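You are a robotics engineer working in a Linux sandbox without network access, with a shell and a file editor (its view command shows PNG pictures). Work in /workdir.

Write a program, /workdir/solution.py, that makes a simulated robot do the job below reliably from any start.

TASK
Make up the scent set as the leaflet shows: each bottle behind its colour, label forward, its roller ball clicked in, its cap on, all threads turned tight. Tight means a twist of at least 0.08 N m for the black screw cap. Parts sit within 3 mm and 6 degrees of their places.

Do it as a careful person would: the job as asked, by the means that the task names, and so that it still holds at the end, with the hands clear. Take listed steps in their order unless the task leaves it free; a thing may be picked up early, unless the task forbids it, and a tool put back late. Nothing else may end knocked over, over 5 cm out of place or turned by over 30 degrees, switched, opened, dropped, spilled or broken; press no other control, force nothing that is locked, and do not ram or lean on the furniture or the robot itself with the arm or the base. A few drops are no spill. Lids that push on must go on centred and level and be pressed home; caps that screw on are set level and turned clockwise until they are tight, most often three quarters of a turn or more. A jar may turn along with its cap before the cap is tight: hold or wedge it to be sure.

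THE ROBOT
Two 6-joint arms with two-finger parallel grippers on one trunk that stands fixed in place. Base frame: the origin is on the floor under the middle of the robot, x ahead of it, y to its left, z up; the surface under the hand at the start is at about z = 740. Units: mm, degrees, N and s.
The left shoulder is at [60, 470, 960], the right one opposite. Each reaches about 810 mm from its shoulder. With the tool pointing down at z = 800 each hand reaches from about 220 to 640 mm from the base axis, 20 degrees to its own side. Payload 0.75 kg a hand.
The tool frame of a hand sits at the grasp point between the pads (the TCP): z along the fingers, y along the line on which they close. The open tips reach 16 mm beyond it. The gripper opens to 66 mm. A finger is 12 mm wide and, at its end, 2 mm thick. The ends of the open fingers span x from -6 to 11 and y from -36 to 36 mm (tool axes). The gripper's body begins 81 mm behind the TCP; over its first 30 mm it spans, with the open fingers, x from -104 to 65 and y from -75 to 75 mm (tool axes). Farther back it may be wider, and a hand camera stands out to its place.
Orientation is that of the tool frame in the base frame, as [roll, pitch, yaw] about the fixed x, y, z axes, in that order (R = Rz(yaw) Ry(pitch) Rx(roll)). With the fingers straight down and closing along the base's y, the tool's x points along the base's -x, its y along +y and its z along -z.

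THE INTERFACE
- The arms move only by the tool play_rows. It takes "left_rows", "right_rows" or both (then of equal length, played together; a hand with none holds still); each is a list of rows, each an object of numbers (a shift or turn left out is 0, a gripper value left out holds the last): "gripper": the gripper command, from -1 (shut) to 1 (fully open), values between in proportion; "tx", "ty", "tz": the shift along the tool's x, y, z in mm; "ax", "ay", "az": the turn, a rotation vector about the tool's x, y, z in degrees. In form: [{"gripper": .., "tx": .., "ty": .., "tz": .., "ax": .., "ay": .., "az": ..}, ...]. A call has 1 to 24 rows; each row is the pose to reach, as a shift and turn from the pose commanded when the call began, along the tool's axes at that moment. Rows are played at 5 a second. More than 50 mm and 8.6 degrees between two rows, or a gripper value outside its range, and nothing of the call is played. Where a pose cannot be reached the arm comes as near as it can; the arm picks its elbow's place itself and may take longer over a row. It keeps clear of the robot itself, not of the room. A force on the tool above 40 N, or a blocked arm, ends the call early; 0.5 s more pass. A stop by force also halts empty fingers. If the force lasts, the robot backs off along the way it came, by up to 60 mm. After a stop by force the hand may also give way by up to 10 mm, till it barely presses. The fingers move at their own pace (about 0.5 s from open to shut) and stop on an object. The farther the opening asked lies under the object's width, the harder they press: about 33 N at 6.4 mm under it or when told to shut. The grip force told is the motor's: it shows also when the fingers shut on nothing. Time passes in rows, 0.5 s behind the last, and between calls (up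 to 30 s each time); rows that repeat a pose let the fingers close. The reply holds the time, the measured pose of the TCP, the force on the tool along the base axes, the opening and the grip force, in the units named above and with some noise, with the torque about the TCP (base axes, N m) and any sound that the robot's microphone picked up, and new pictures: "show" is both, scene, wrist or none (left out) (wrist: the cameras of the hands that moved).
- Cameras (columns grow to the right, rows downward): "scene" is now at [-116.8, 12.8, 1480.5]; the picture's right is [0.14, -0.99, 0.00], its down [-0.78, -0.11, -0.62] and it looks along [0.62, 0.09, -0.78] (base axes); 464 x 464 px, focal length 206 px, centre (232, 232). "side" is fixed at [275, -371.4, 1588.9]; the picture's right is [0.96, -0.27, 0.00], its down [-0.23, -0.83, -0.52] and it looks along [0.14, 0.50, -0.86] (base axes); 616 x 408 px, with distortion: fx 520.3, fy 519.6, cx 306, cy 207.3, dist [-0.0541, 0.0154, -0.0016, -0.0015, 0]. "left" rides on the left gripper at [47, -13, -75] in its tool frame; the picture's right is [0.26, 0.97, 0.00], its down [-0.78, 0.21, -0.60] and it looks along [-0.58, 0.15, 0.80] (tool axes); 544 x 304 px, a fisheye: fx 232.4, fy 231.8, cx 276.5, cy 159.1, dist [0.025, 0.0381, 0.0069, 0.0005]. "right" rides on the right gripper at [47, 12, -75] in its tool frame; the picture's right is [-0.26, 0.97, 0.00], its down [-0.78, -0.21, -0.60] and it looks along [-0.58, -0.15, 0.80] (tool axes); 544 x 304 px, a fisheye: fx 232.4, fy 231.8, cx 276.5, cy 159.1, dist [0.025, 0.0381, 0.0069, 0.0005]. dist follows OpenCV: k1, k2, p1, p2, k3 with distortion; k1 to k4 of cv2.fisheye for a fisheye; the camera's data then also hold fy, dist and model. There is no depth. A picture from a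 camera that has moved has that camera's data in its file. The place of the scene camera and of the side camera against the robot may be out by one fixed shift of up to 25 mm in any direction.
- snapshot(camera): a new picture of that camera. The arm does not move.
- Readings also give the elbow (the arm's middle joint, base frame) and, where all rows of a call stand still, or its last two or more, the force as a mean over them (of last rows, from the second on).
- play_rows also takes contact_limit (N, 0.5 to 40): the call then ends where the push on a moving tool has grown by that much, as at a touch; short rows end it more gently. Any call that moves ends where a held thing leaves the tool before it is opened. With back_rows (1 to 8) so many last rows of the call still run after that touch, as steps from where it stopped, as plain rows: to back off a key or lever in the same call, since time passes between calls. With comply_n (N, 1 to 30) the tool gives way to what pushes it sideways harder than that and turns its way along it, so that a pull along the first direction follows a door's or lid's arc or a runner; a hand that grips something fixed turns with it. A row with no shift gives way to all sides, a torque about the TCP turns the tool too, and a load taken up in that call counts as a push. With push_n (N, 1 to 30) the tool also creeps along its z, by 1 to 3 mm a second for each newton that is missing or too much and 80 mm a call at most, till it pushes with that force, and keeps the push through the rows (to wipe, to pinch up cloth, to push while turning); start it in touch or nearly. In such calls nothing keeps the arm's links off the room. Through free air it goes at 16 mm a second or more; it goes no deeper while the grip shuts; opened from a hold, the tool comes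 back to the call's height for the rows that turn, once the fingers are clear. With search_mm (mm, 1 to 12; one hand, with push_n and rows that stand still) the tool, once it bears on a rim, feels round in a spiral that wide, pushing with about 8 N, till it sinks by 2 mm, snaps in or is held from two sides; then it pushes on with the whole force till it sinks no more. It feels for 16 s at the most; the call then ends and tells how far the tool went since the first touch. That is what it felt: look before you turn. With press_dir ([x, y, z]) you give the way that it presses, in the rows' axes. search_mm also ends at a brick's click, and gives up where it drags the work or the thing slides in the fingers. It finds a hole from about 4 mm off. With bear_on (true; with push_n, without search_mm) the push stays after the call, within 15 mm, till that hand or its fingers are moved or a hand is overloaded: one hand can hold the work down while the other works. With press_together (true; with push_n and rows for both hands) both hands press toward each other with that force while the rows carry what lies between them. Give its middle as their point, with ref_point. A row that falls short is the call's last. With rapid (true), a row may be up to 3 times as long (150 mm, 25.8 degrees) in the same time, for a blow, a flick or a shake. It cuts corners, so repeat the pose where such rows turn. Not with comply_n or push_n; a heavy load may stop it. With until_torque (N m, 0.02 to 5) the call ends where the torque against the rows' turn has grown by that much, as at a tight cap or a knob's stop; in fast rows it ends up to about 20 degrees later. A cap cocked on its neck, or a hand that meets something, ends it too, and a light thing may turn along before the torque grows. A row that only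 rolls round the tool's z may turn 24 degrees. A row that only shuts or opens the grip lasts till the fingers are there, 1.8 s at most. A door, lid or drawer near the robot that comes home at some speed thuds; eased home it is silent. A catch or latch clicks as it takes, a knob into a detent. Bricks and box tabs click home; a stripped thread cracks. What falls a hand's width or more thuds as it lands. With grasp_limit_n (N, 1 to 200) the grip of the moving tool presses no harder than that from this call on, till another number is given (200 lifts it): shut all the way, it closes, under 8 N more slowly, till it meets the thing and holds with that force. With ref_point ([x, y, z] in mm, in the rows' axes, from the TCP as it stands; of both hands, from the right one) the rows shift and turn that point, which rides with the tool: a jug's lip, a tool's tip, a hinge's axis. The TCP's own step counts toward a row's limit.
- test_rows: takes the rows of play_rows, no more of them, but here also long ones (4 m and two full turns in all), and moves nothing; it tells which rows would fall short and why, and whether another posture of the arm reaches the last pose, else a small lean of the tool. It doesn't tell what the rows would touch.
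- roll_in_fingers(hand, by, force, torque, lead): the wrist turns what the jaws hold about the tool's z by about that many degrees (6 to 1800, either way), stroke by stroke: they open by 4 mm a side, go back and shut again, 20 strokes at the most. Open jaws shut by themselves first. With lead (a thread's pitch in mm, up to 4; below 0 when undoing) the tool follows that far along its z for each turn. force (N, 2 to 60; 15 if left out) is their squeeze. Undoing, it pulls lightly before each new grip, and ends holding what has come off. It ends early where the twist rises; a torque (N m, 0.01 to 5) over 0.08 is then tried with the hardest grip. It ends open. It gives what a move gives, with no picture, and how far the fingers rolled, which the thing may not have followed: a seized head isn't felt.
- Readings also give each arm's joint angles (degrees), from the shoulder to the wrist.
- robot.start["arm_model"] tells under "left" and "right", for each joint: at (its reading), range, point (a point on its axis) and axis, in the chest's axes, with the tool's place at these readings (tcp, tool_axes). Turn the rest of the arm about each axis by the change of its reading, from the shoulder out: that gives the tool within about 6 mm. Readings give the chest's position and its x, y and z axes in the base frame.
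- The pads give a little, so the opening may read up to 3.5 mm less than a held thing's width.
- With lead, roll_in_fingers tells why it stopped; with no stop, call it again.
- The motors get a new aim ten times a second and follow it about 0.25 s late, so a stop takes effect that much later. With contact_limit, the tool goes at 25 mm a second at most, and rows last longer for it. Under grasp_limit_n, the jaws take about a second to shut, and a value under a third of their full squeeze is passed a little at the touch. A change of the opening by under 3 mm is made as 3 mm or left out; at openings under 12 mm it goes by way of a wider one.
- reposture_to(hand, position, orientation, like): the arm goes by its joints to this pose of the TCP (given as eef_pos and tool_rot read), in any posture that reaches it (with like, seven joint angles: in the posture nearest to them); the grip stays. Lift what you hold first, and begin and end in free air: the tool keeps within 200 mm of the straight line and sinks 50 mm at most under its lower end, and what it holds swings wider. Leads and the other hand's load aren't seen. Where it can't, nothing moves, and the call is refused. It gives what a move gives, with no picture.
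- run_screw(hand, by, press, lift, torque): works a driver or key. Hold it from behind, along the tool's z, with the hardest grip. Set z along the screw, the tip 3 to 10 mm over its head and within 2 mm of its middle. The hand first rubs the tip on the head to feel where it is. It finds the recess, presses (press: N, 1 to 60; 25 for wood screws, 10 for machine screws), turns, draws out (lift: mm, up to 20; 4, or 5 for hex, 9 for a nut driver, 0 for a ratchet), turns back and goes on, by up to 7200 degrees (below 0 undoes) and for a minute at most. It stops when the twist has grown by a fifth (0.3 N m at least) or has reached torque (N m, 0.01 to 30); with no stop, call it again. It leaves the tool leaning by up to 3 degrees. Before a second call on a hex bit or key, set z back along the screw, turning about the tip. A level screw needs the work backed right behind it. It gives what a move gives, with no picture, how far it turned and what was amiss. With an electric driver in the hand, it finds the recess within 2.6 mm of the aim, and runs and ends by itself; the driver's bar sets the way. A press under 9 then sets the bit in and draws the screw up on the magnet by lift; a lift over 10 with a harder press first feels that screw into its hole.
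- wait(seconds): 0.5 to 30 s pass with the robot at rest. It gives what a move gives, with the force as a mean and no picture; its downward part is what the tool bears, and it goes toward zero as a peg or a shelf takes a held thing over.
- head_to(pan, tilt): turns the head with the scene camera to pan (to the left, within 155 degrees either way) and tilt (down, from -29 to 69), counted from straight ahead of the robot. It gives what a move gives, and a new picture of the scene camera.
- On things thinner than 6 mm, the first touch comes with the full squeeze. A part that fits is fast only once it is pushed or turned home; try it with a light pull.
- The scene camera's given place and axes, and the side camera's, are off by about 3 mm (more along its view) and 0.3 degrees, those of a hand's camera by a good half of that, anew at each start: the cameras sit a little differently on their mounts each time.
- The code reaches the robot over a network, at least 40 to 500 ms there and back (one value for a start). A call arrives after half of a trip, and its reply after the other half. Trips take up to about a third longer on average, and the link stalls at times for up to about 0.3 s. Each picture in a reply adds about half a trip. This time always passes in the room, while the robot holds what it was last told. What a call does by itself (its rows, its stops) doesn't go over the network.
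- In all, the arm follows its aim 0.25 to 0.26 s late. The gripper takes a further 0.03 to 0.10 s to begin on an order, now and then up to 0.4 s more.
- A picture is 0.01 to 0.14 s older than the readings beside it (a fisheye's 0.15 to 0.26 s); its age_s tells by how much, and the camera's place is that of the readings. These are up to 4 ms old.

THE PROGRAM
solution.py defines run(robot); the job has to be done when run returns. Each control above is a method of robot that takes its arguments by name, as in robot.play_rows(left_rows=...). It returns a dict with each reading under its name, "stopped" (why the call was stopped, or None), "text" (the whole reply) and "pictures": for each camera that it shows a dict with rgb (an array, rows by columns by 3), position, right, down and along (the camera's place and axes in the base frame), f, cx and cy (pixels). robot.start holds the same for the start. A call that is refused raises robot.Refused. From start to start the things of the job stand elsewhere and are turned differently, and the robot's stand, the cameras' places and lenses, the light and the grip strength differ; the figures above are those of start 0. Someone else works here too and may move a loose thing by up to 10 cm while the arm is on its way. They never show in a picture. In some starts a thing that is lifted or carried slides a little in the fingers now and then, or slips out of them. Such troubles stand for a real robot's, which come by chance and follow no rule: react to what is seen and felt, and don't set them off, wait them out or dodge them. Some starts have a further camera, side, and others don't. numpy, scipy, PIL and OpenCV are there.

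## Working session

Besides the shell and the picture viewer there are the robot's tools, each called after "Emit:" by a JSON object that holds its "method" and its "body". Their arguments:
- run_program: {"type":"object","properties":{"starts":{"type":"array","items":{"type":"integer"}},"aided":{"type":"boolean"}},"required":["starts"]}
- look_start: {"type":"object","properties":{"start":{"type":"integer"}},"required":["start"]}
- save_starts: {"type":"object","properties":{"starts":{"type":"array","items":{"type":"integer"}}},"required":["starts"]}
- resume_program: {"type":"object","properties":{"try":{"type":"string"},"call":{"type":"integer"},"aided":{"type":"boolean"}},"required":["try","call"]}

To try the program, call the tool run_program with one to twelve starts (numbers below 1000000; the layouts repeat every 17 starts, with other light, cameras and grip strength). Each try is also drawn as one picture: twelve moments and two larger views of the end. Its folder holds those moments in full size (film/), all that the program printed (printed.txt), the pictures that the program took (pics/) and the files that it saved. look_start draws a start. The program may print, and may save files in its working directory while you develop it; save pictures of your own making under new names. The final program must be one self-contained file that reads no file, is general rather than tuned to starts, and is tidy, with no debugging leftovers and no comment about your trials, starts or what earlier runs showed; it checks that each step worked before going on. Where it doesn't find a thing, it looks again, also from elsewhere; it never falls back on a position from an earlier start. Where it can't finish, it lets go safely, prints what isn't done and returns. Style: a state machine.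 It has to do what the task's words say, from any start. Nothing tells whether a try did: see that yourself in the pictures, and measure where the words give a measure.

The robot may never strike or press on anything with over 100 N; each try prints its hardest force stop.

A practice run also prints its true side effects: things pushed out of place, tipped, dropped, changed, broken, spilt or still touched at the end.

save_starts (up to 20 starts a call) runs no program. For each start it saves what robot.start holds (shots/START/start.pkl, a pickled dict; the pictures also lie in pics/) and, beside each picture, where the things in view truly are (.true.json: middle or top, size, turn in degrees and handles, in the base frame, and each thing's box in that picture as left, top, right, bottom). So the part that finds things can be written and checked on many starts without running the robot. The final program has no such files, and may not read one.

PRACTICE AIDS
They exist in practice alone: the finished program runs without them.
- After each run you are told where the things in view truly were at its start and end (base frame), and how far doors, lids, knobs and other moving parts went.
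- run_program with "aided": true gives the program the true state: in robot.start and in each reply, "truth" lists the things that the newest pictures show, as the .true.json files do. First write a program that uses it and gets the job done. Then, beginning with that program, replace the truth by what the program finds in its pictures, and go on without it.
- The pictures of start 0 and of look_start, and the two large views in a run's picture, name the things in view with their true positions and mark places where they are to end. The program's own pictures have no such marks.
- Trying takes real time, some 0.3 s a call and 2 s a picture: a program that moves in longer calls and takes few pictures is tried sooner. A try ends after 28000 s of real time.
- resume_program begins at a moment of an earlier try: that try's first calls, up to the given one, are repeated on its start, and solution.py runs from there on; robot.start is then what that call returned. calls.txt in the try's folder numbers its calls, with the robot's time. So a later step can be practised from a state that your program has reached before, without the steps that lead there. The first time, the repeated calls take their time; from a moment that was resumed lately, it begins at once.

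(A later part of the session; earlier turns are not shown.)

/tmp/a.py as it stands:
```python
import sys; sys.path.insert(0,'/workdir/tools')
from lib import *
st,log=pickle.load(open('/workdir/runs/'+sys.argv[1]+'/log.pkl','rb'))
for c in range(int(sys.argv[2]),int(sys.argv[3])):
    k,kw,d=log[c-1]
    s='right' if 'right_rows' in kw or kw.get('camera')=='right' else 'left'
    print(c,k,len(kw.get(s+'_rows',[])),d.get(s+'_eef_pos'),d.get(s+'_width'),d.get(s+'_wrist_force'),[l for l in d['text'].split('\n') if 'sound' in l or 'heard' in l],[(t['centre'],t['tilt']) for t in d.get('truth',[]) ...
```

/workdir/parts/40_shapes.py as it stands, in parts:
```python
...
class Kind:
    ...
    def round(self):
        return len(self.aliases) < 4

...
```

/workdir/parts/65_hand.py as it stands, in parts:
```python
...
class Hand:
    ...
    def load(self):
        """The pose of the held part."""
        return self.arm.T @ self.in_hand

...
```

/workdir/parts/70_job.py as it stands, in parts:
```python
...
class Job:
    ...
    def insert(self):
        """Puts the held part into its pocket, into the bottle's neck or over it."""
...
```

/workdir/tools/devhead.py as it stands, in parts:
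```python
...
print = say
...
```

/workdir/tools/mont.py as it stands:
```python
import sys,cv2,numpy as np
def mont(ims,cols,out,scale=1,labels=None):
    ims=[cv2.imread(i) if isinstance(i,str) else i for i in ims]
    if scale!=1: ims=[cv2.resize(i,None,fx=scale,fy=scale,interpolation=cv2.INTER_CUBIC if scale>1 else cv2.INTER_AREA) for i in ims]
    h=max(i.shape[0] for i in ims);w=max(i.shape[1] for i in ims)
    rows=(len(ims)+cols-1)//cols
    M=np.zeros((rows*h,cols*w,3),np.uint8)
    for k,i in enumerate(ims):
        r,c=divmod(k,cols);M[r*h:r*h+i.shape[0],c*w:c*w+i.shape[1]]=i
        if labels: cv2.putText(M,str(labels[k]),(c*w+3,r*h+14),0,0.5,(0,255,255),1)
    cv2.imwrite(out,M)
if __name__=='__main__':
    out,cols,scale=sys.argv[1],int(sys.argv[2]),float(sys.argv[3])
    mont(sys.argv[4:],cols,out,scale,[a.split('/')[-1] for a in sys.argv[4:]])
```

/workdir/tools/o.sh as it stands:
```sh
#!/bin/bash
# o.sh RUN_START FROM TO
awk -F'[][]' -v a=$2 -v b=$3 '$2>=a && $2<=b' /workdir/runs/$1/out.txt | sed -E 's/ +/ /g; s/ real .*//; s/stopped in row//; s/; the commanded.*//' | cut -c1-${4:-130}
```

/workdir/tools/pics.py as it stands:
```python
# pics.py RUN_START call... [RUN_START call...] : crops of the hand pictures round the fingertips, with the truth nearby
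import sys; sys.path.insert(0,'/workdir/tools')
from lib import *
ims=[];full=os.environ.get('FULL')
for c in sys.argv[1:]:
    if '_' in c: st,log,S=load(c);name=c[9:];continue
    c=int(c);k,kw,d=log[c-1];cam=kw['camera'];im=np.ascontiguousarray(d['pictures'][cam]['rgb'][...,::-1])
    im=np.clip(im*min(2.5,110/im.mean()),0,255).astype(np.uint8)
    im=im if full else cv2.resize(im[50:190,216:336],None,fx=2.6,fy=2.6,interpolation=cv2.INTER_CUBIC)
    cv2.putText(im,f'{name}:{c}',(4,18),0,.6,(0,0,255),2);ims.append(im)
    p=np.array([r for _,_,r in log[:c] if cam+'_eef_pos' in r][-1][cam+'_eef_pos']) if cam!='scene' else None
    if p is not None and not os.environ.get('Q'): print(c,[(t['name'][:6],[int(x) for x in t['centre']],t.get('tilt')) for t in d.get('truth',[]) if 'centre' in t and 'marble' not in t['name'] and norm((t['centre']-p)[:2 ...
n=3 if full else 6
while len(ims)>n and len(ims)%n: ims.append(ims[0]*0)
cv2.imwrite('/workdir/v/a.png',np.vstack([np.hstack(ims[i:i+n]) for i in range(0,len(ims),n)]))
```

```bash
cd /workdir && python3 /tmp/a.py 032_start221 277 290 black; tools/o.sh 032_start221 270 290 150; python3 - <<'E'
import pickle
for r,cs in (('032_start221',(283,284,285,286,287,288)),('032_start218',(535,536,537,538,539,540))):
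    st,log=pickle.load(open(f'/workdir/runs/{r}/log.pkl','rb'))
    for c in cs:
        k,kw,d=log[c-1];print(c,d['right_tool_rot'],d['right_wrist_torque'],d['right_grasp_force'],d['time'],{k:round(v,1) for k,v in kw['right_rows'][-1].items()}, [k for k in d if 'sound' in k], d.get('sounds'))
E
Q=1 python3 tools/pics.py 032_start221 279 281 289 292 294
```

```text
277 snapshot 0 None None None [] [([260.0, -104.0, 884.0], 0)]
278 play_rows 4 [260.7, -105.1, 876.0] 23.9 [1.7, 2.6, 5.4] [] 
279 snapshot 0 None None None [] [([261.0, -105.0, 862.0], 1)]
280 play_rows 2 [260.5, -104.1, 875.6] 23.9 [6.5, 8.6, -1.0] [] 
281 play_rows 2 [260.5, -104.1, 875.6] 23.9 [2.8, 5.8, -1.7] [] 
282 play_rows 2 [260.5, -104.1, 875.6] 23.9 [5.4, 8.2, -1.4] [] 
283 play_rows 2 [260.0, -105.7, 875.3] 23.9 [0.9, 1.9, -2.8] [] 
284 play_rows 6 [259.6, -105.9, 858.1] 23.9 [2.3, 3.4, 4.2] [] 
285 play_rows 2 [259.4, -106.1, 858.0] 23.9 [0.0, -0.1, -3.1] [] 
286 play_rows 2 [259.7, -105.5, 858.0] 37.8 [0.7, -0.4, -3.3] [] 
287 play_rows 5 [257.2, -106.3, 903.2] 37.8 [0.1, -0.6, -7.6] [] 
288 play_rows 21 [258.7, -107.0, 904.0] 37.8 [-6.2, -10.7, -1.4] [] 
289 snapshot 0 None None None [] [([252.0, -113.0, 843.0], 41)]
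[271] see cap 1.0 [ 0.13 -0.2 -0.05 -0. 0. -0. ]
[274] took cap right 23.9 [ 0.79 0.02 31.04] [ 1. 0. 31.]
[275] == insert pink t=556
[277] held 0.94 0.94 [ 0.36 -0.24 -0.49 -0.37 0.75 0.07]
[277] block 0.85 [ 0.64 -0.86 0.02 0. -0. -0.09]
[277] stack roller ball 0.88 [-0.17 -0.13 0. ]
[279] held 1.0 1.0 [ 0.04 -0.01 -0.11 -0.15 -0.16 -0.03]
[284] lowered [-0.1 -0.8 2.98] 4.2 1
[287] == screw_cap pink t=576
[289] block 0.97 [-0.15 0.66 -0.22 0. -0. 0.16]
[289] stack cap 0.11 [ 0.29 -0.44 13.29]
[289] The cap is not where it was.
[289] == find pink t=581
283 [177.8, -0.2, -114.6] [0.23, -0.19, 0.02] 33.1 568.3 {'tx': 0.4, 'ty': 0.0, 'tz': -0.0, 'ax': -0.0, 'ay': 0.1, 'az': -0.0} [] None
284 [177.9, 0.1, -114.8] [-0.27, 0.29, -0.02] 33.2 570.6 {'tx': 1.7, 'ty': -0.1, 'tz': 24.6, 'ax': 0.3, 'ay': 0.5, 'az': 0.3} [] None
285 [177.9, 0.1, -114.8] [0.3, -0.24, 0.05] 33.0 572.1 {'tx': -2.0, 'ty': -0.9, 'tz': -7.1, 'ax': -0.1, 'ay': -1.0, 'az': 0.0} [] None
286 [178.0, 0.3, -114.8] [0.28, -0.28, 0.0] 0.1 573.8 {'tx': 0.3, 'ty': 0.1, 'tz': 0.1, 'ax': 0.0, 'ay': 0.0, 'az': 0.0, 'gripper': 0.1} [] None
287 [177.8, 0.2, -114.5] [0.29, -0.24, 0.03] 0.0 575.8 {'tx': -2.2, 'ty': 4.6, 'tz': -52.2, 'ax': -0.1, 'ay': -1.0, 'az': -0.7} [] None
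288 [-177.7, 1.9, 34.0] [0.26, -0.32, 0.02] 0.1 581.1 {'tx': 2.0, 'ty': -3.3, 'tz': 9.0, 'ax': -2.8, 'ay': -0.3, 'az': -148.3, 'gripper': 0.1} [] None
535 [-179.1, -10.2, -86.3] [0.22, 0.01, -0.02] 33.0 960.5 {'tx': -1.3, 'ty': 1.6, 'tz': 7.0, 'ax': -0.4, 'ay': 0.6, 'az': -0.4} [] None
536 [-178.9, -10.0, -86.1] [-0.21, 0.23, -0.07] 32.8 962.2 {'tx': 0.2, 'ty': 1.1, 'tz': 24.9, 'ax': -0.3, 'ay': 1.0, 'az': -0.2} [] None
537 [-178.8, -9.8, -86.1] [-0.23, 0.16, -0.03] 33.0 963.2 {'tx': -2.4, 'ty': -1.5, 'tz': -9.1, 'ax': 0.5, 'ay': -1.1, 'az': -0.0} [] None
538 [-178.8, -9.7, -86.0] [-0.22, 0.18, -0.05] 0.0 964.3 {'tx': -0.6, 'ty': -0.8, 'tz': 0.2, 'ax': 0.1, 'ay': -0.2, 'az': 0.0, 'gripper': 0.1} [] None
539 [-179.0, -9.5, -86.2] [0.21, -0.2, 0.06] 0.1 966.0 {'tx': -3.0, 'ty': -1.5, 'tz': -54.3, 'ax': 0.5, 'ay': -1.2, 'az': 0.0} [] None
540 [-179.5, -1.8, 40.2] [-0.29, 0.07, 0.01] 0.1 971.1 {'tx': 17.7, 'ty': 1.1, 'tz': 4.0, 'ax': 11.2, 'ay': -5.9, 'az': -125.5, 'gripper': 0.1} [] NoneTraceback (most recent call last):
  File "/workdir/tools/pics.py", line 7, in <module>
    c=int(c);k,kw,d=log[c-1];cam=kw['camera'];im=np.ascontiguousarray(d['pictures'][cam]['rgb'][...,::-1])
                                 ~~^^^^^^^^^^
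KeyError: 'camera'
```

```bash
cd /workdir && cat parts/20_arm.py
```

```text
# ---------------------------------------------------------------- the arms

class Arm:
    """One arm. Its joints are springs with dry friction, so the command is led ahead of each joint's aim.

    Poses and joint angles are true ones: the readings plus the offsets that the Survey finds.
    """

    JOINTS = [0, 1, 3, 4, 5, 6]
    STIFFNESS = np.array([65, 240, 230, 15, 40, 10]) * RAD  # N m per degree
    FRICTION = np.array([0.12, 0.9, 0.28, 0.18, 0.25, 0.15])  # how far a sliding joint trails its command, in degrees
    SCATTER = np.array([0.08, 0.22, 0.3, 0.14, 0.2, 0.18])  # of where it comes to rest
    LIMITS = np.array([[-100, 120], [-60, 67], [33, 165], [-120, 120], [20, 120], [-170, 170]])
    FULL_OPENING = 66.0

    def __init__(self, robot, side):
        self.robot, self.side = robot, side
        self.sign = 1 if side == "left" else -1
        start = robot.start
        model = start["arm_model"][side]
        chest = pose(start["chest position"], np.array(start["chest axes"]).T)
        self._zero = np.array(model["at"])[self.JOINTS]
        self._points = apply(chest, np.array(model["point"])[self.JOINTS])
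        self._axes = unit(np.array(model["axis"])[self.JOINTS] @ chest[:3, :3].T)
        self._tool = chest @ pose(model["tcp"], Rotation.from_matrix(np.array(model["tool_axes"]).T).as_matrix())
        self.shoulder = self._points[1]
        self.clockwise = np.eye(6)[5] * np.sign(self._axes[5] @ self._tool[:3, 2])  # a degree of roll, seen from the wrist
        self._points[5], self._axes[5] = self._tool[:3, 3], self._tool[:3, 2] * self.clockwise[5]
        self.offsets, self.sounds = np.zeros(6), ""
        self.read(start)
        self.mount = inverse(self._read_pose) @ camera_pose(start["pictures"][side])
        self.eye = self.mount.copy()
        self.balance = white_balance(start["pictures"][side])
        self.command, self.in_step = self.reading.copy(), True  # in step: the robot's own command is known to be this one
        self.sag, self.friction = np.zeros(6), self.FRICTION.copy()  # a joint rests at its command - sag -+ friction
        self._own_sag = self.sag.copy()  # as last found in step and in free air
        self._doubt = np.array([np.diag([1.0, (0.25 * friction) ** 2]) for friction in self.FRICTION])
        self.opening = self.FULL_OPENING

    # kinematics

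    def chain(self, q):
        """The tool pose at these joint angles, with each joint's point and axis."""
        R, p = np.eye(3), np.zeros(3)
        points, axes = np.empty((6, 3)), np.empty((6, 3))
        for i, (point, axis) in enumerate(zip(self._points, self._axes)):
            points[i], axes[i] = R @ point + p, R @ axis
            R = R @ rot(axis * (q[i] - self._zero[i]))
            p = points[i] - R @ point
        return pose(p, R) @ self._tool, points, axes

    def forward(self, q):
        return self.chain(q)[0]

    def jacobian(self, q, at=None):
        """The twist of the tool, about the TCP or the point given, for one degree of each joint."""
        T, points, axes = self.chain(q)
        return np.r_[np.cross(axes, (T[:3, 3] if at is None else at) - points).T * RAD, axes.T]

    def refine(self, T, q):
        """The joint angles near q that give the pose T, or None."""
        q = np.array(q, float)
        for _ in range(25):
            now, points, axes = self.chain(q)
            error = twist_between(now, T)
            if norm(error) < 0.01:
                return q
            J = np.r_[np.cross(axes, now[:3, 3] - points).T * RAD, axes.T]
            step = np.linalg.solve(J.T @ J + 1e-3 * np.eye(6), J.T @ error)
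            q += step * min(1, 20 / max(np.abs(step).max(), 1e-9))
        return None

    def solve(self, T):
        """The elbow-up joint angles for T, well inside the joints' ranges, or None."""
        wrist = T[:3, 3] - T[:3, 2] * norm(self._tool[:3, 3] - self._points[4]) - self.shoulder
        upper, fore = norm(self._points[2] - self._points[1]), norm(self._points[4] - self._points[2])
        span = norm(wrist)
        if not 120 < span < upper + fore - 8:
            return None
        crook = np.degrees(np.arccos(300 / upper))
        bend = np.degrees(np.arccos((span ** 2 - upper ** 2 - fore ** 2) / (2 * upper * fore)))
        rise = np.degrees(np.arccos((span ** 2 + upper ** 2 - fore ** 2) / (2 * span * upper)))
        q = np.array([-self.sign * heading_of(wrist), angle_between(wrist, Z) - rise - crook, bend + crook, 0, 0, 0])
        _, _, axes = self.chain(q)
        along, across = -self.sign * axes[3], axes[4]
        q[3] = self.sign * np.degrees(np.arctan2(-T[:3, 2] @ across, T[:3, 2] @ np.cross(across, along)))
        q[4] = angle_between(along, T[:3, 2])
        now, _, axes = self.chain(q)
        q[5] = wrap(turn_of(T[:3, :3] @ now[:3, :3].T) @ axes[5])
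        return self.within_range(self.refine(T, q))

    def within_range(self, q, slack=0.0):
        """These joint angles, or None if one of them is out of its range by more than the slack."""
        fits = q is not None and np.all((q > self.LIMITS[:, 0] - slack) & (q < self.LIMITS[:, 1] + slack))
        return q if fits else None

    # readings

    def read(self, reply):
        key = self.side + "_"
        turn = Rotation.from_euler("xyz", reply[key + "tool_rot"], degrees=True).as_matrix()
        self._read_pose = pose(reply[key + "eef_pos"], turn)
        self.reading = self.joints_for(self._read_pose, np.array(reply[key + "joint angles"])[self.JOINTS])
        self.width = reply[key + "width"]
        self.push = reply[key + "wrist_force"][2]  # how hard the tool presses down
        self.twist = float(-turn[:, 2] @ reply[key + "wrist_torque"])  # how hard it turns clockwise
        self.sounds += str(reply.get("heard") or "")

    def joints_for(self, read_pose, near):
        q = self.refine(read_pose, near)
        return np.array(near, float) if q is None else q

    @property
    def q(self):
        return self.reading + self.offsets

    @property
    def T(self):
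        return self.forward(self.q)

    @property
    def p(self):
        return self.T[:3, 3]

    def bias_for(self, force, at, torque=(0, 0, 0)):
        """How far the command has to lead the joints for the tool to exert this force at a point, and this torque."""
        return self.jacobian(self.q, at).T @ np.r_[np.asarray(force) / RAD / 1000, torque] / self.STIFFNESS

    # motion

    def play(self, commands, opening=None, **options):
        """Sends joint commands as rows. Tells whether all were played, which only a stop that was asked for may prevent."""
        if opening is not None:
            self.opening = float(np.clip(opening, 0, self.FULL_OPENING))
        for first in range(0, len(commands), 24):
            part = commands[first:first + 24]
            back = inverse(self.forward(self.command))
            rows = []
            for command in part:
                step = back @ self.forward(command)
                values = np.r_[step[:3, 3], turn_of(step)].round(4).tolist()
                rows.append(dict(zip(("tx", "ty", "tz", "ax", "ay", "az"), values)))
                if opening is not None:
                    rows[-1]["gripper"] = 2 * self.opening / self.FULL_OPENING - 1
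            reply = self.robot.play_rows(**{self.side + "_rows": rows}, **options)
            self.read(reply)
            self.command = np.array(part[-1])
            if reply["stopped"] or "out of reach" in reply["text"]:
                self.command, self.sag, self.in_step = self.reading.copy(), self._own_sag.copy(), bool(reply["stopped"])
                if "until_torque" in options and not re.search("force on the tool|left the tool|None", str(reply["stopped"])):
                    return False
                raise Trouble(f"the {self.side} arm fell short: {reply['stopped'] or 'out of reach'}")
        return True

    def get_in_step(self):
        """Commands the present pose outright, since rows are only steps from the last command. For free air."""
        command = self.reading + self._own_sag
        T, like = self.forward(command), np.insert(command, 2, 0).tolist()
        angles = Rotation.from_matrix(T[:3, :3]).as_euler("xyz", degrees=True).tolist()
        self.read(self.robot.reposture_to(hand=self.side, position=T[:3, 3].tolist(), orientation=angles, like=like))
        self.command, self.sag, self.in_step = command, self._own_sag.copy(), True

    def follow(self, path, opening=None, bias=0.0, learn=True):
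        """Takes the joints along a path of joint angles, leading each by its friction and by a bias."""
        start = at = self.q
        way, commands = np.zeros(6), []
        for q in np.array(path):
            moving = np.abs(q - at) > 0.02
            way, at = np.where(moving, np.sign(q - at), way), np.where(moving, q, at)
            commands.append(at - self.offsets + self.sag + way * self.friction + bias)
        commands = self._in_short_rows(commands)
        self.play(commands + commands[-1:], opening)
        if learn:
            self._learn_friction(way, norm(self.q - start))

    def shift_command(self, change, pace=8.0, **options):
        """Changes the joints' commands by so many degrees a row, whatever strain they are under. Tells whether it got there."""
        count = int(np.abs(change).max() / pace) + 1
        commands = list(np.linspace(self.command, self.command + change, count + 1)[1:])
        return self.play(commands + commands[-1:], **options)

    def _in_short_rows(self, commands):
        rows, last = [], self.command
        for command in commands:
            step = twist_between(self.forward(last), self.forward(command))
            count = int(max(norm(step[:3]) / 47, norm(step[3:]) / 8.2, abs(command[5] - last[5]) / 8.2)) + 1
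            rows += [last + (command - last) * (i + 1) / count for i in range(count)]
            last = command
        return rows

    def _learn_friction(self, way, travelled):
        """A Kalman step on each joint's sag and friction, which change with the posture."""
        for joint, doubt in enumerate(self._doubt):
            doubt += np.diag([1.0, 0.2 * self.FRICTION[joint]]) ** 2 * (0.015 * travelled + 0.15 * self.SCATTER[joint]) ** 2
            row = np.array([1.0, way[joint]])
            noise = self.SCATTER[joint] + (way[joint] == 0) * 3 * self.FRICTION[joint]
            gain = doubt @ row / (row @ doubt @ row + noise ** 2)
            surprise = self.command[joint] - self.reading[joint] - self.sag[joint] - way[joint] * self.friction[joint]
            self.in_step &= bool(max(abs(surprise) - (way[joint] == 0) * self.FRICTION[joint], abs(self.sag[joint])) < 2.2)
            self.sag[joint] += gain[0] * surprise
            self.friction[joint] += gain[1] * surprise
            doubt -= np.outer(gain, row @ doubt)
        if self.in_step and travelled > 10:
            self._own_sag = np.clip(self.sag, -1.3, 1.3)

    def line(self, goal, step=40.0, start=None):
        """The joint path of a straight move."""
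        q = self.q if start is None else start
        T = self.forward(q)
        twist = twist_between(T, goal)
        count = int(max(norm(twist[:3]) / step, norm(twist[3:]) / 7.5)) + 1
        path = []
        for i in range(count):
            q = self.within_range(self.refine(nudged(T, twist * (i + 1) / count), q), slack=9)
            if q is None:
                raise Trouble(f"the {self.side} arm cannot make a straight move")
            path.append(q)
        return path

    def sweep(self, start, end, step=42.0):
        """The joint path from one posture to another that sags nowhere below its lower end."""
        fine = np.linspace(start, end, 61)
        poses = [self.forward(q) for q in fine]
        path, last, floor = [], poses[0], min(poses[0][2, 3], poses[-1][2, 3])
        for q, T, after in zip(fine[1:], poses[1:], poses[2:] + [None]):
            ahead = None if after is None else twist_between(last, after)
            if ahead is None or norm(ahead[:3]) > step or norm(ahead[3:]) > 7.8:
                raised = self.refine(shifted(T, Z * (floor - T[2, 3])), q) if T[2, 3] < floor - 1 else None
                path.append(q if raised is None else raised)
                last = T
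        return path

    def settle(self, goal, point, within, height, tries=8):
        """Brings a point of the tool to where the goal pose puts it, moving as few joints as will do.

        A joint sticks and then jumps, so a small change is made with a run-up, and as often as it takes to come out right.
        """
        scale = np.array([within, within, height, 1.8, 1.8, 1.5])
        weight = np.array([4, 4, 1, 1, 1, 1])
        aim = apply(goal, point)
        for attempt in range(tries + 1):
            q, now = self.q, apply(self.T, point)
            error = np.r_[aim - now, twist_between(self.T, goal)[3:]] / scale
            if max(norm(error[:2]), abs(error[2]), norm(error[3:5]), abs(error[5])) < 1:
                return True
            J = self.jacobian(q, now) / scale[:, None]
            for joints in ([4], [0], [0, 4], [0, 1, 4], [0, 1, 2, 4], [0, 1, 2, 3, 4, 5]):
                change = np.zeros(6)
                change[joints] = np.linalg.lstsq(J[:, joints] * weight[:, None], error * weight, rcond=None)[0]
                left = error - J @ change
                if norm(left[:2]) < 0.5 and np.abs(left).max() < 0.8:
                    break
            change *= np.abs(change) > 0.4 * self.SCATTER
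            run_up = np.where(np.abs(change) < 1.5 * self.SCATTER, np.sign(change) * 2 * self.SCATTER, 0)
            if attempt < tries:
                self.follow([q - run_up] * 2 + [q + change] if run_up.any() else [q + change])
        return False

    def dipped(self, q, depth):
        """The posture that lies this much lower by the shoulder alone, which leaves the other joints undisturbed."""
        return q - np.eye(6)[1] * depth / self.jacobian(q)[2, 1]

    def rest(self, opening=None):
        """Takes the strain out of the joints where they stand, and moves the fingers."""
        self.follow([self.q], opening, learn=False)
```

```bash
cd /workdir && cat parts/60_plan.py
```

```text
# ---------------------------------------------------------------- planning

PINCH = np.array([1.0, 0, 13])  # the point of the tool at which the pads bear
AXIAL_PINCH = np.array([0.4, 0, 13])  # the same for a part that is to turn about the wrist's axis
TIPS = np.array([3.5, 0, 16])  # the middle of the fingers' ends
STROKE = 320.0  # how far the wrist rolls in one go
HOVER = 45.0  # how far back the tool stands for a look at what it is about to take
FINGER_GAP = 6.0

FINGER_POINTS = np.vstack([np.linspace(corners[:2], corners[2:], 5).reshape(-1, 3) for piece, count in zip(FINGER, (14, 4))
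                           for corners in np.linspace(piece[:4], piece[-4:], count)])
PALM_POINTS = np.vstack([[[x, y, -76] for x in np.linspace(-108, 69, 13) for y in np.linspace(-79, 79, 11)],
                         box(44, 70, -68, -66) + X * 47, box(177, 158, -135, -111) - X * 19.5, ring(60, -200, 8)])

BEAM = Solid(pose(), 392, 1400, 0, 826)  # the part of its own body that the robot keeps the hands away from

# grip: the tool's pose in the part's axes; target: the part's next pose; gap: between the part and each open finger;
# skew: how far the closing fingers turn a lying part
Move = namedtuple("Move", "cost arm grip target gap skew", defaults=[FINGER_GAP, 0.0])


def parking(arm):
    return tool_down([330, 440 * arm.sign, 990], 0)


def hand_points(opening):
    finger = FINGER_POINTS + Y * opening / 2
    return np.vstack([finger, finger * [1, -1, 1], PALM_POINTS])


def gap_to(solids, points):
    """The least distance of the points from the solids, as far as it is under 40 mm."""
    low, high = points.min(0) - 40, points.max(0) + 40
    near = [s for s in solids if np.all((s.centre + s.radius > low) & (s.centre - s.radius < high))]
    return min([40.0] + [float(s.distance(points).min()) for s in near])


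class Planner:
    """Chooses the arm, the grip and the way."""

    def __init__(self, bench, arms):
        self.bench, self.arms = bench, arms

    def surfaces(self, block=True):
        """What the fingertips may come close to."""
        board = self.bench.board
        solids = [Solid(pose(Z * TABLE_Z), 3000, 3000, -500, 0), Solid(board, BOARD_DEPTH, BOARD_LENGTH, -BOARD_HEIGHT, 0),
                  Solid(board @ RACK_ON_BOARD, RACK_LENGTH, RACK_WIDTH, 0, RACK_HEIGHT)]
        return solids + [self.bench.block_solid] * block

    def things(self, without=()):
        """What the hand has to keep well away from: the parts, the leaflet that leans behind the board, and the robot."""
        leaflet = Solid(self.bench.board @ pose([125, 0, -BOARD_HEIGHT], rot(Y * 20)), 30, 500, 0, 300)
        return [solid for part in self.bench.parts if part not in without for solid in part.solids()] + [leaflet, BEAM]

    def rate(self, arm, tool, opening, surfaces, things):
        """What it costs to bring the open hand to this pose and away again; infinite where that cannot be done."""
        hand = hand_points(opening)
        points = apply(tool, hand)
        if gap_to(surfaces, points) < 1.2:
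            return np.inf
        q = arm.solve(tool)
        if q is None or any(arm.within_range(arm.refine(T, q)) is None for T in (backed(tool, HOVER), shifted(tool, Z * 35))):
            return np.inf
        gap = gap_to(things, np.vstack([points] + [apply(backed(tool, back), hand) for back in (HOVER / 2, HOVER)]))
        if gap < 2.5:
            return np.inf
        return 6 / gap + 3 * ramp(q[2], 80, 33) ** 2 + ramp(q[4], 35, 20) + abs(q[3]) / 90 + (q[5] / 200) ** 2

    # parts

    def plan(self, part, goal=None, below=()):
        """The next move that takes a part to its goal on the parts below: straight there, or else to a better spot.

        With no goal, the part is only to be stood up. Returns None if no hand can take it.
        """
        lying = part.lying and part.kind.round
        for gap, skew in itertools.product((FINGER_GAP, 3.0), (0, 15, -15, 28, -28) if lying else (0,)):
            move = self._next_move(part, part.skewed(skew), goal, list(below), gap)
            if move:
                return move._replace(gap=gap, skew=skew)
        return self._endwise_move(part) if lying else None

    def _endwise_move(self, part):
        """A move that takes a lying round part by its two ends, away from a wall that it lies against; or None."""
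        surfaces, things = self.surfaces(), self.things([part])
        for lean, arm, across in itertools.product((0, 15, -15, 30, -30), self.arms, (90, -90)):
            tool = tool_down(part.middle, heading_of(part.T[:3, 2]) + across, lean) @ pose(-PINCH)
            if self.rate(arm, tool, part.kind.height + 2 * FINGER_GAP, surfaces, things) < np.inf:
                move = self.move_aside(arm, part, part.T, inverse(part.T) @ tool)
                if move:
                    return move
        return None

    def _next_move(self, part, start, goal, below, gap):
        kind, rated = part.kind, {}
        surfaces, things = self.surfaces(), self.things([part] + below)

        def rate(arm, tool):
            key = (arm.side, tool.round(2).tobytes())
            if key not in rated:
                rated[key] = self.rate(arm, tool, 2 * (kind.radius + gap), surfaces, things)
            return rated[key]

        def to_goal(T):
            return self._best_move(kind, T, [] if goal is None else [goal], kind.steepest, rate)

        move = to_goal(start)
        if move or not self._best_move(kind, start, [start], 144, rate):
            return move
        spots, standing = self._free_spots(part), []
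        for spot in spots:
            here = [spun(self.bench.rest_pose(kind, spot), yaw) for yaw in range(0, 360, 360 if kind.round else 30)]
            here = [T for T in here if goal is None or to_goal(T)]
            move, standing = self._best_move(kind, start, here, 144, rate), standing + here[:3]
            if move:
                return move
        for spot in spots:
            lying = [self.bench.rest_pose(kind, spot, heading) for heading in range(0, 360, 45)]
            later = [T for T in standing if norm(T[:2, 3] - spot[:2]) > 35]
            lying = [T for T in lying if self._best_move(kind, T, later, 144, rate, any_face=True)]
            move = self._best_move(kind, start, lying, 144, rate, any_face=True)
            if move:
                return move
        return None

    def _best_move(self, kind, T, targets, steepest, rate, any_face=False):
        """The cheapest way to take a part from the pose T to one of the targets, or None."""
        best = Move(np.inf, None, None, None)
        for (base, grip), arm in itertools.product(self._grips(kind, steepest), self.arms):
            if base >= best.cost or not targets or not self._spins(kind, targets[0], grip, 90):
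                continue
            picks = [(rate(arm, spun(T, spin) @ grip), spin) for spin in self._spins(kind, T, grip, 15 if kind.round else 90)]
            for cost, spin in sorted(picks)[:1 if kind.round else 4]:
                for target in targets if base + cost < best.cost else ():
                    for again in self._spins(kind, target, grip, 15 if kind.round else 90) if kind.round or any_face else [spin]:
                        total = base + cost + rate(arm, spun(target, again) @ grip)
                        if total < best.cost:
                            best = Move(total, arm, spun(np.eye(4), spin) @ grip, spun(target, again - spin))
        return best if best.arm else None

    @staticmethod
    def _grips(kind, steepest):
        """The grips on a part with their costs, the cheapest first. A roller ball is aimed best when seen along its axis."""
        grips, leans = [], [lean for lean in (*range(-144, 145, 12), -42, 42) if abs(lean) <= steepest]
        for lean, (rank, height) in itertools.product(leans, enumerate(kind.pinches)):
            awry = 2 * abs(lean + 12) if kind is ROLLER and steepest < 90 else min(abs(lean), abs(abs(lean) - 90))
            pinch = PINCH + 2 * X * (abs(lean) == 42)  # which keeps the fingertips off the table beside a lying part
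            grips.append((0.04 * awry + 0.3 * rank, tool_down(Z * height, 0, lean) @ pose(-pinch)))
        return sorted(grips, key=lambda item: item[0])

    @staticmethod
    def _spins(kind, T, grip, step):
        """The turns of a grip about the part's axis at which the fingers close about level and point well downwards."""
        tools = {spin: spun(T, spin) @ grip for spin in range(0, 360, step if abs(T[2, 2]) > 0.7 else 90)}
        return [spin for spin, tool in tools.items() if abs(tool[2, 1]) < (0.35 if kind.round else 0.6) and tool[2, 2] < -0.6]

    def upright_move(self, part, stack, arms, roll):
        """The first of these arms that can take a part in its place from straight above, with its wrist at this roll."""
        surfaces, things = self.surfaces(), self.things(stack)
        for arm, spin in itertools.product(arms, (0, 180)):
            q = arm.solve(spun(part.T, spin) @ tool_down(Z * part.kind.pinches[0], 0) @ pose(-PINCH))
            if q is not None:
                tool = arm.forward(q - arm.clockwise * (arm.clockwise @ q - roll))
                grip = tool_down(Z * part.kind.pinches[0], heading_of(-(inverse(part.T) @ tool)[:3, 0])) @ pose(-AXIAL_PINCH)
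                if self.rate(arm, part.T @ grip, 2 * (part.kind.radius + FINGER_GAP), surfaces, things) < np.inf:
                    return Move(0, arm, grip, part.T)
        return None

    def move_aside(self, arm, part, now, grip):
        """A move that stands or lays a part on a free spot in a given grip, right under its pose if it can be; or None."""
        kind, surfaces, things, lying = part.kind, self.surfaces(), self.things(), angle_between(now[:3, 2], Z) > 45
        level = swing(now[:3, 2], now[:3, 2] * [1, 1, 0] if lying else Z) @ now[:3, :3]
        around = apply(now, Z * kind.height / 2) + ring(kind.height / 2 if lying else kind.radius + 5, 0, 8)
        around[:, 2] = self.bench.ground(around)[0]
        clear = np.ptp(around[:, 2]) < 1 and gap_to(things + surfaces[2:], around + Z * 5) > 8
        for spot in [around.mean(0)] * int(clear) + self._free_spots(part):
            middle = [*spot[:2], self.bench.ground(spot)[0] + (kind.radius if lying else kind.height / 2)]
            moves = []
            for yaw in range(-150, 181, 30):
                target = pose(middle, rot(Z * yaw) @ level) @ pose(-Z * kind.height / 2)
                cost = self.rate(arm, target @ grip, kind.width_in(grip) + 2 * FINGER_GAP, surfaces, things)
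                moves.append(Move(cost + abs(yaw) / 30, arm, grip, target))
            best = min(moves, key=lambda move: move.cost)
            if best.cost < np.inf:
                return best
        return None

    def _free_spots(self, part):
        """Level places with room around them, where a part can be set down to be taken anew."""
        board = self.bench.board
        spots = [np.array([x, y, TABLE_Z]) for x in (250, 290) for y in (-370, -300, -230, 170, 240)]
        spots += [apply(board, [x, y, 0]) for x in (-65, -20) for y in range(-120, 121, 40)]
        solids = self.things([part]) + self.surfaces()[2:]
        spots = [spot for spot in spots if gap_to(solids, spot[None] + Z * 5) >= 40 and norm((spot - part.middle)[:2]) > 30]
        return sorted(spots, key=lambda spot: norm(spot - part.middle) + 150 * (spot[2] > TABLE_Z + 1))[:8]

    # travel

    def route(self, arm, goal, body, step):
        """Joint paths up, across and down to the goal, as low as the hand and its load stay clear."""
        end = arm.solve(goal)
        if end is None:
            end = arm.within_range(arm.refine(goal, arm.q), slack=9)
        if end is None:
            raise Trouble(f"the {arm.side} arm cannot reach a pose")
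        solids = self.surfaces() + self.things()
        for level in np.arange(min(arm.p[2], goal[2, 3]), 1100, 12):
            first, last = self._raised(arm, arm.q, level), self._raised(arm, end, level)
            across = arm.sweep(first, last, step)
            postures = np.linspace([first] + across[:-1], across, 2, endpoint=False).reshape(-1, 6).tolist() + [last]
            if all(gap_to(solids, apply(arm.forward(q), body)) > 9 for q in postures):
                break
        up = arm.line(arm.forward(first)) if level > arm.p[2] + 1 else []
        down = arm.line(goal, start=last) if level > goal[2, 3] + 1 else []
        return up, across, down

    @staticmethod
    def _raised(arm, q, level):
        """The posture with the tool lifted to a level, and drawn towards the shoulder if it reaches no higher."""
        T = arm.forward(q)
        inward = unit((arm.shoulder - T[:3, 3]) * [1, 1, 0])
        for drawn in (0, 4, 8, 16, 32, -16, -32) if level > T[2, 3] else ():
            raised = arm.within_range(arm.refine(shifted(T, Z * (level - T[2, 3]) + inward * drawn), q), slack=4)
            if raised is not None:
                return raised
        return q

    def viewpoint(self, arm, point, offset, heading, lean=0.0):
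        """A tool pose that has the point at this offset in the tool's axes, leaning outwards as far as reach asks; or None."""
        outward = np.cross(unit((point - arm.shoulder) * [1, 1, 0]), Z)
        solids = self.surfaces() + self.things()
        for extra in sorted(range(-20, 51, 5), key=abs):
            R = rot(outward * extra) @ tool_down(point, heading, lean)[:3, :3]
            T = pose(point - R @ offset, R)
            if arm.solve(T) is not None and gap_to(solids, apply(T, hand_points(arm.opening))) > 10:
                return T
        return None

    # the block

    def block_is_handy(self):
        """Whether the block lies flat where the right hand can stand upright over every pocket."""
        block = self.bench.block
        tops = [apply(block, POCKETS[colour] + Z * 110) for colour in COLOURS]
        corners = apply(inverse(self.bench.board), BLOCK.corners(block)[0])
        return (angle_between(block[:3, 2], Z) < 2.5 and corners[:, 0].max() < -BOARD_DEPTH / 2 - 2
                and all(norm((top - self.arms[1].shoulder)[:2]) < 595 and norm((top - self.arms[0].shoulder)[:2]) < 650
                        for top in tops))

    def block_path(self):
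        """Places (x, y, yaw) along which the block can slide to the bare table in front of the board."""
        block = self.bench.block
        start = np.array([*block[:2, 3], heading_of(block[:3, 0])])
        solids = self.things(self.bench.placed)[:-1] + self.surfaces()[2:3]
        outline = rectangle(-Z * 28, X * BLOCK_LENGTH / 2, Y * BLOCK_WIDTH / 2, 7.0, 0.0)[0]

        def places(a, b):
            return np.linspace(a, b, int(norm((b - a) * [1, 1, 2]) / 12) + 2)[1:]

        def cost(path):
            points = [apply(upright([x, y, self.bench.board[2, 3] + BLOCK_HEIGHT], yaw), outline) for x, y, yaw in path]
            gaps = np.array([min(gap_to(solids, P), P[:, 0].min() - 165) for P in points])
            return len(path) + np.sum(np.maximum(35 - gaps, 0) ** 3) / 1500

        paths = []
        for turn in (wrap(90 - start[2]), wrap(-90 - start[2])):
            end = np.array([*WORKPLACE, start[2] + turn])
            for dx, dy, share in itertools.product((0, -40, -80, -120), (-80, -40, 0, 40), (-0.2, 0, 0.5, 1)):
                via = start + [dx, dy, share * turn]
                paths.append(np.vstack([places(start, via), places(via, end)]))
        return min(sorted(paths, key=len)[:80], key=cost)

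    def block_grip(self, path):
        """The arm, the grip on a wall between or beside the pockets, that wall's thickness, and how much of the path it serves."""
        block, things, best = self.bench.block, self.things(self.bench.placed), (np.inf, None)
        walls = [([x, 9], 90, 25) for x in (0, -55, 55)] + [([x, -21], 0, 30) for x in (-27.5, 27.5, -82.5, 82.5)]
        for arm, (site, heading, thickness), flip, lean in itertools.product(self.arms, walls, (0, 180), (0, 15, -15, 30, -30)):
            tip = np.r_[site, -13] + direction(heading + flip) * (2.8 + 0.24 * lean)
            grip = tool_down(tip, heading + flip, lean) @ pose(-Z * 16)
            cost = self.rate(arm, block @ grip, thickness + 2 * FINGER_GAP, self.surfaces(block=False), self.things())
            q, served = arm.solve(block @ grip), 0
            for x, y, yaw in path if cost < np.inf else ():
                tool = upright([x, y, block[2, 3]], yaw) @ grip
                q = arm.within_range(arm.refine(tool, q))
                if q is None or gap_to(things, apply(tool, hand_points(thickness))) < 5:
                    break
                served += 1
            cost += norm(site) / 30 + abs(lean) / 20 + 8 * (1 - served / len(path)) + 2 * (served < len(path))
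            if served >= min(3, len(path)) and cost < best[0]:
                best = (cost, (arm, grip, thickness, path[:served]))
        return best[1]
```

```bash
cd /workdir && python3 - <<'E'
import pickle
st,log=pickle.load(open(f'/workdir/runs/032_start218/log.pkl','rb'))
for c in range(612,624):
    k,kw,d=log[c-1]
    if k!='snapshot': print(c,k,[ (s,len(v)) for s,v in kw.items() if 'rows' in s],d['left_eef_pos'],d['left_tool_rot'],d['left_joint angles'],d['left_wrist_force'],d['right_eef_pos'],d['stopped'])
E
cat runs/0{29,30,31,32}_*/out.txt | grep -B3 -A0 "stack" | awk '/== insert/{f=1} /stack/{if(f)print $3,$(NF-3)=="" ? "" : $0; f=0}' | sed -E 's/.*stack ([a-z ]+) ([0-9.]+) .*/\1 \2/; s/[a-z]+ bottle/bottle/; s/roller ball/roller/' | awk '{printf "%s %.1f\n",$1,$2}' | sort | uniq -c
```

```text
612 play_rows [('left_rows', 24)] [441.6, 527.5, 897.0] [-171.4, 6.0, 153.6] [-14.0, 13.0, 0.0, 106.0, 11.7, 62.6, -46.4] [12.7, 4.1, -2.6] [335.8, -439.0, 989.3] None
613 play_rows [('left_rows', 12)] [384.2, 535.4, 895.1] [-179.2, 18.3, 112.2] [-22.3, 4.0, 0.0, 120.5, 21.6, 58.2, -102.2] [10.2, 4.0, -2.5] [335.8, -439.0, 989.3] None
615 play_rows [('left_rows', 22)] [339.9, 478.0, 898.1] [-176.4, 15.8, -172.0] [-3.2, -14.7, 0.0, 140.4, 3.7, 38.3, 1.7] [9.1, 0.9, -1.3] [335.8, -439.0, 989.3] None
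617 play_rows [('left_rows', 22)] [382.2, 422.7, 891.9] [-179.4, 12.4, -97.4] [15.9, 3.7, 0.0, 120.5, -14.6, 57.9, 106.3] [-6.6, 2.1, -0.5] [335.8, -439.0, 989.3] None
619 play_rows [('left_rows', 24)] [461.0, 566.2, 891.9] [-173.8, -0.7, -174.0] [-16.4, 18.3, 0.0, 98.7, 6.6, 65.0, -13.3] [-10.0, -3.3, -0.7] [335.8, -439.0, 989.3] None
620 play_rows [('left_rows', 17)] [488.6, 573.0, 892.5] [-168.4, 9.1, 153.9] [-20.0, 23.3, 0.0, 91.6, 15.6, 68.1, -53.4] [6.7, 2.4, -0.4] [335.8, -438.9, 989.2] stopped in row 11 (left hand): the force on the tool passed its limit at 40 N (the readings are from after the stop); the commanded pose is now the measured one
621 play_rows [('left_rows', 5)] [483.9, 574.2, 932.8] [-168.2, 8.2, 152.3] [-20.1, 20.4, 0.0, 87.9, 14.4, 75.6, -52.8] [3.7, -3.6, -9.9] [335.8, -439.0, 989.2] None
622 play_rows [('left_rows', 12)] [329.3, 440.7, 993.6] [-176.9, 0.9, -174.8] [4.1, -16.0, 0.0, 119.8, 3.0, 74.8, 8.5] [8.9, 0.3, 2.6] [335.8, -439.0, 989.2] None
623 play_rows [('right_rows', 11)] [328.7, 440.0, 993.9] [-176.9, 1.0, -174.7] [4.2, -16.1, 0.0, 119.9, 3.0, 74.8, 8.7] [9.6, -0.6, 2.3] [408.6, -131.4, 903.8] None
      1 bottle 0.2
      2 bottle 0.7
     16 bottle 0.8
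     30 bottle 0.9
     92 bottle 1.0
      2 roller 0.0
      1 roller 0.1
      1 roller 0.2
      1 roller 0.3
      2 roller 0.4
      3 roller 0.5
     12 roller 0.6
     15 roller 0.7
     37 roller 0.8
     36 roller 0.9
     24 roller 1.0
```

```bash
cd /workdir && FULL=1 Q=1 python3 tools/pics.py 032_start218 614 616 618 && python3 - <<'E'
import sys; sys.path.insert(0,'/workdir/tools')
from lib import *
st,log,S=load('032_start218')
a=cv2.imread('v/a.png');s=cv2.resize(st['pictures']['scene']['rgb'][...,::-1],None,fx=1.75,fy=1.75)
s=cv2.copyMakeBorder(s,0,0,0,a.shape[1]-s.shape[1],0)
if 'side' in st['pictures']:
    p=st['pictures']['side']['rgb'][...,::-1];s[:p.shape[0],900:900+p.shape[1]]=p
cv2.imwrite('v/a.png',np.vstack([a,s]))
for t in st['truth']:
    if not any(w in t['name'] for w in ('bottle','roller','black')): print(t)
E
grep -h "stack" runs/0{29,30,31,32}_*/out.txt -H | awk -F: '{print}' > /dev/null; for f in runs/0{29,30,31,32}_*/out.txt; do awk -v f=$f '/== insert/{g=1} /stack/{if(g)print f,$0; g=0}' $f; done | grep -E " 0\.[0-4][0-9]? \[" | cut -c1-110
```

```text
{'name': 'marble tester block', 'centre': [396.0, 85.0, 769.0], 'size': [232.0, 72.0, 34.0], 'yaw': -130.0, 'tilt': 2, 'foot_top_z': [748.0, 789.0]}
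{'name': 'blue work board', 'centre': [473.0, 66.0, 752.0], 'size': [600.0, 190.0, 24.0], 'yaw': -90.0, 'tilt': 0, 'foot_top_z': [740.0, 764.0]}
{'name': 'scent set leaflet', 'centre': [698.0, 42.0, 873.0], 'size': [420.0, 193.0, 265.0], 'yaw': -95.0, 'tilt': 0, 'foot_top_z': [740.0, 1005.0]}
runs/029_start203/out.txt [118]   stack green bottle 0.16 [-0.62  0.   31.09]
runs/031_start211/out.txt [308]   stack purple bottle 0.25 [-0.14 -0.24  0.  ]
runs/031_start212/out.txt [143]   stack green bottle 0.05 [ 0.09  0.23 20.04]
runs/031_start214/out.txt [499]   stack cap 0.09 [0.01 0.11 4.35]
runs/031_start214/out.txt [517]   stack roller ball 0.24 [ 1.92 -0.18  0.  ]
runs/031_start216/out.txt [551]   stack roller ball 0.48 [-0.77 -0.44 -0.  ]
runs/032_start218/out.txt [400]   stack roller ball 0.38 [-0.82 -0.33 -0.  ]
runs/032_start221/out.txt [381]   stack roller ball 0.0 [-0. -0.  0.]
runs/032_start221/out.txt [393]   stack roller ball 0.44 [0.3  0.61 0.  ]
runs/032_start221/out.txt [577]   stack roller ball 0.0 [-0.  0. -0.]
runs/032_start223/out.txt [356]   stack roller ball 0.31 [-0.34  0.14  0.  ]
runs/032_start231/out.txt [465]   stack roller ball 0.06 [ 0.03 -0.44  0.  ]
```

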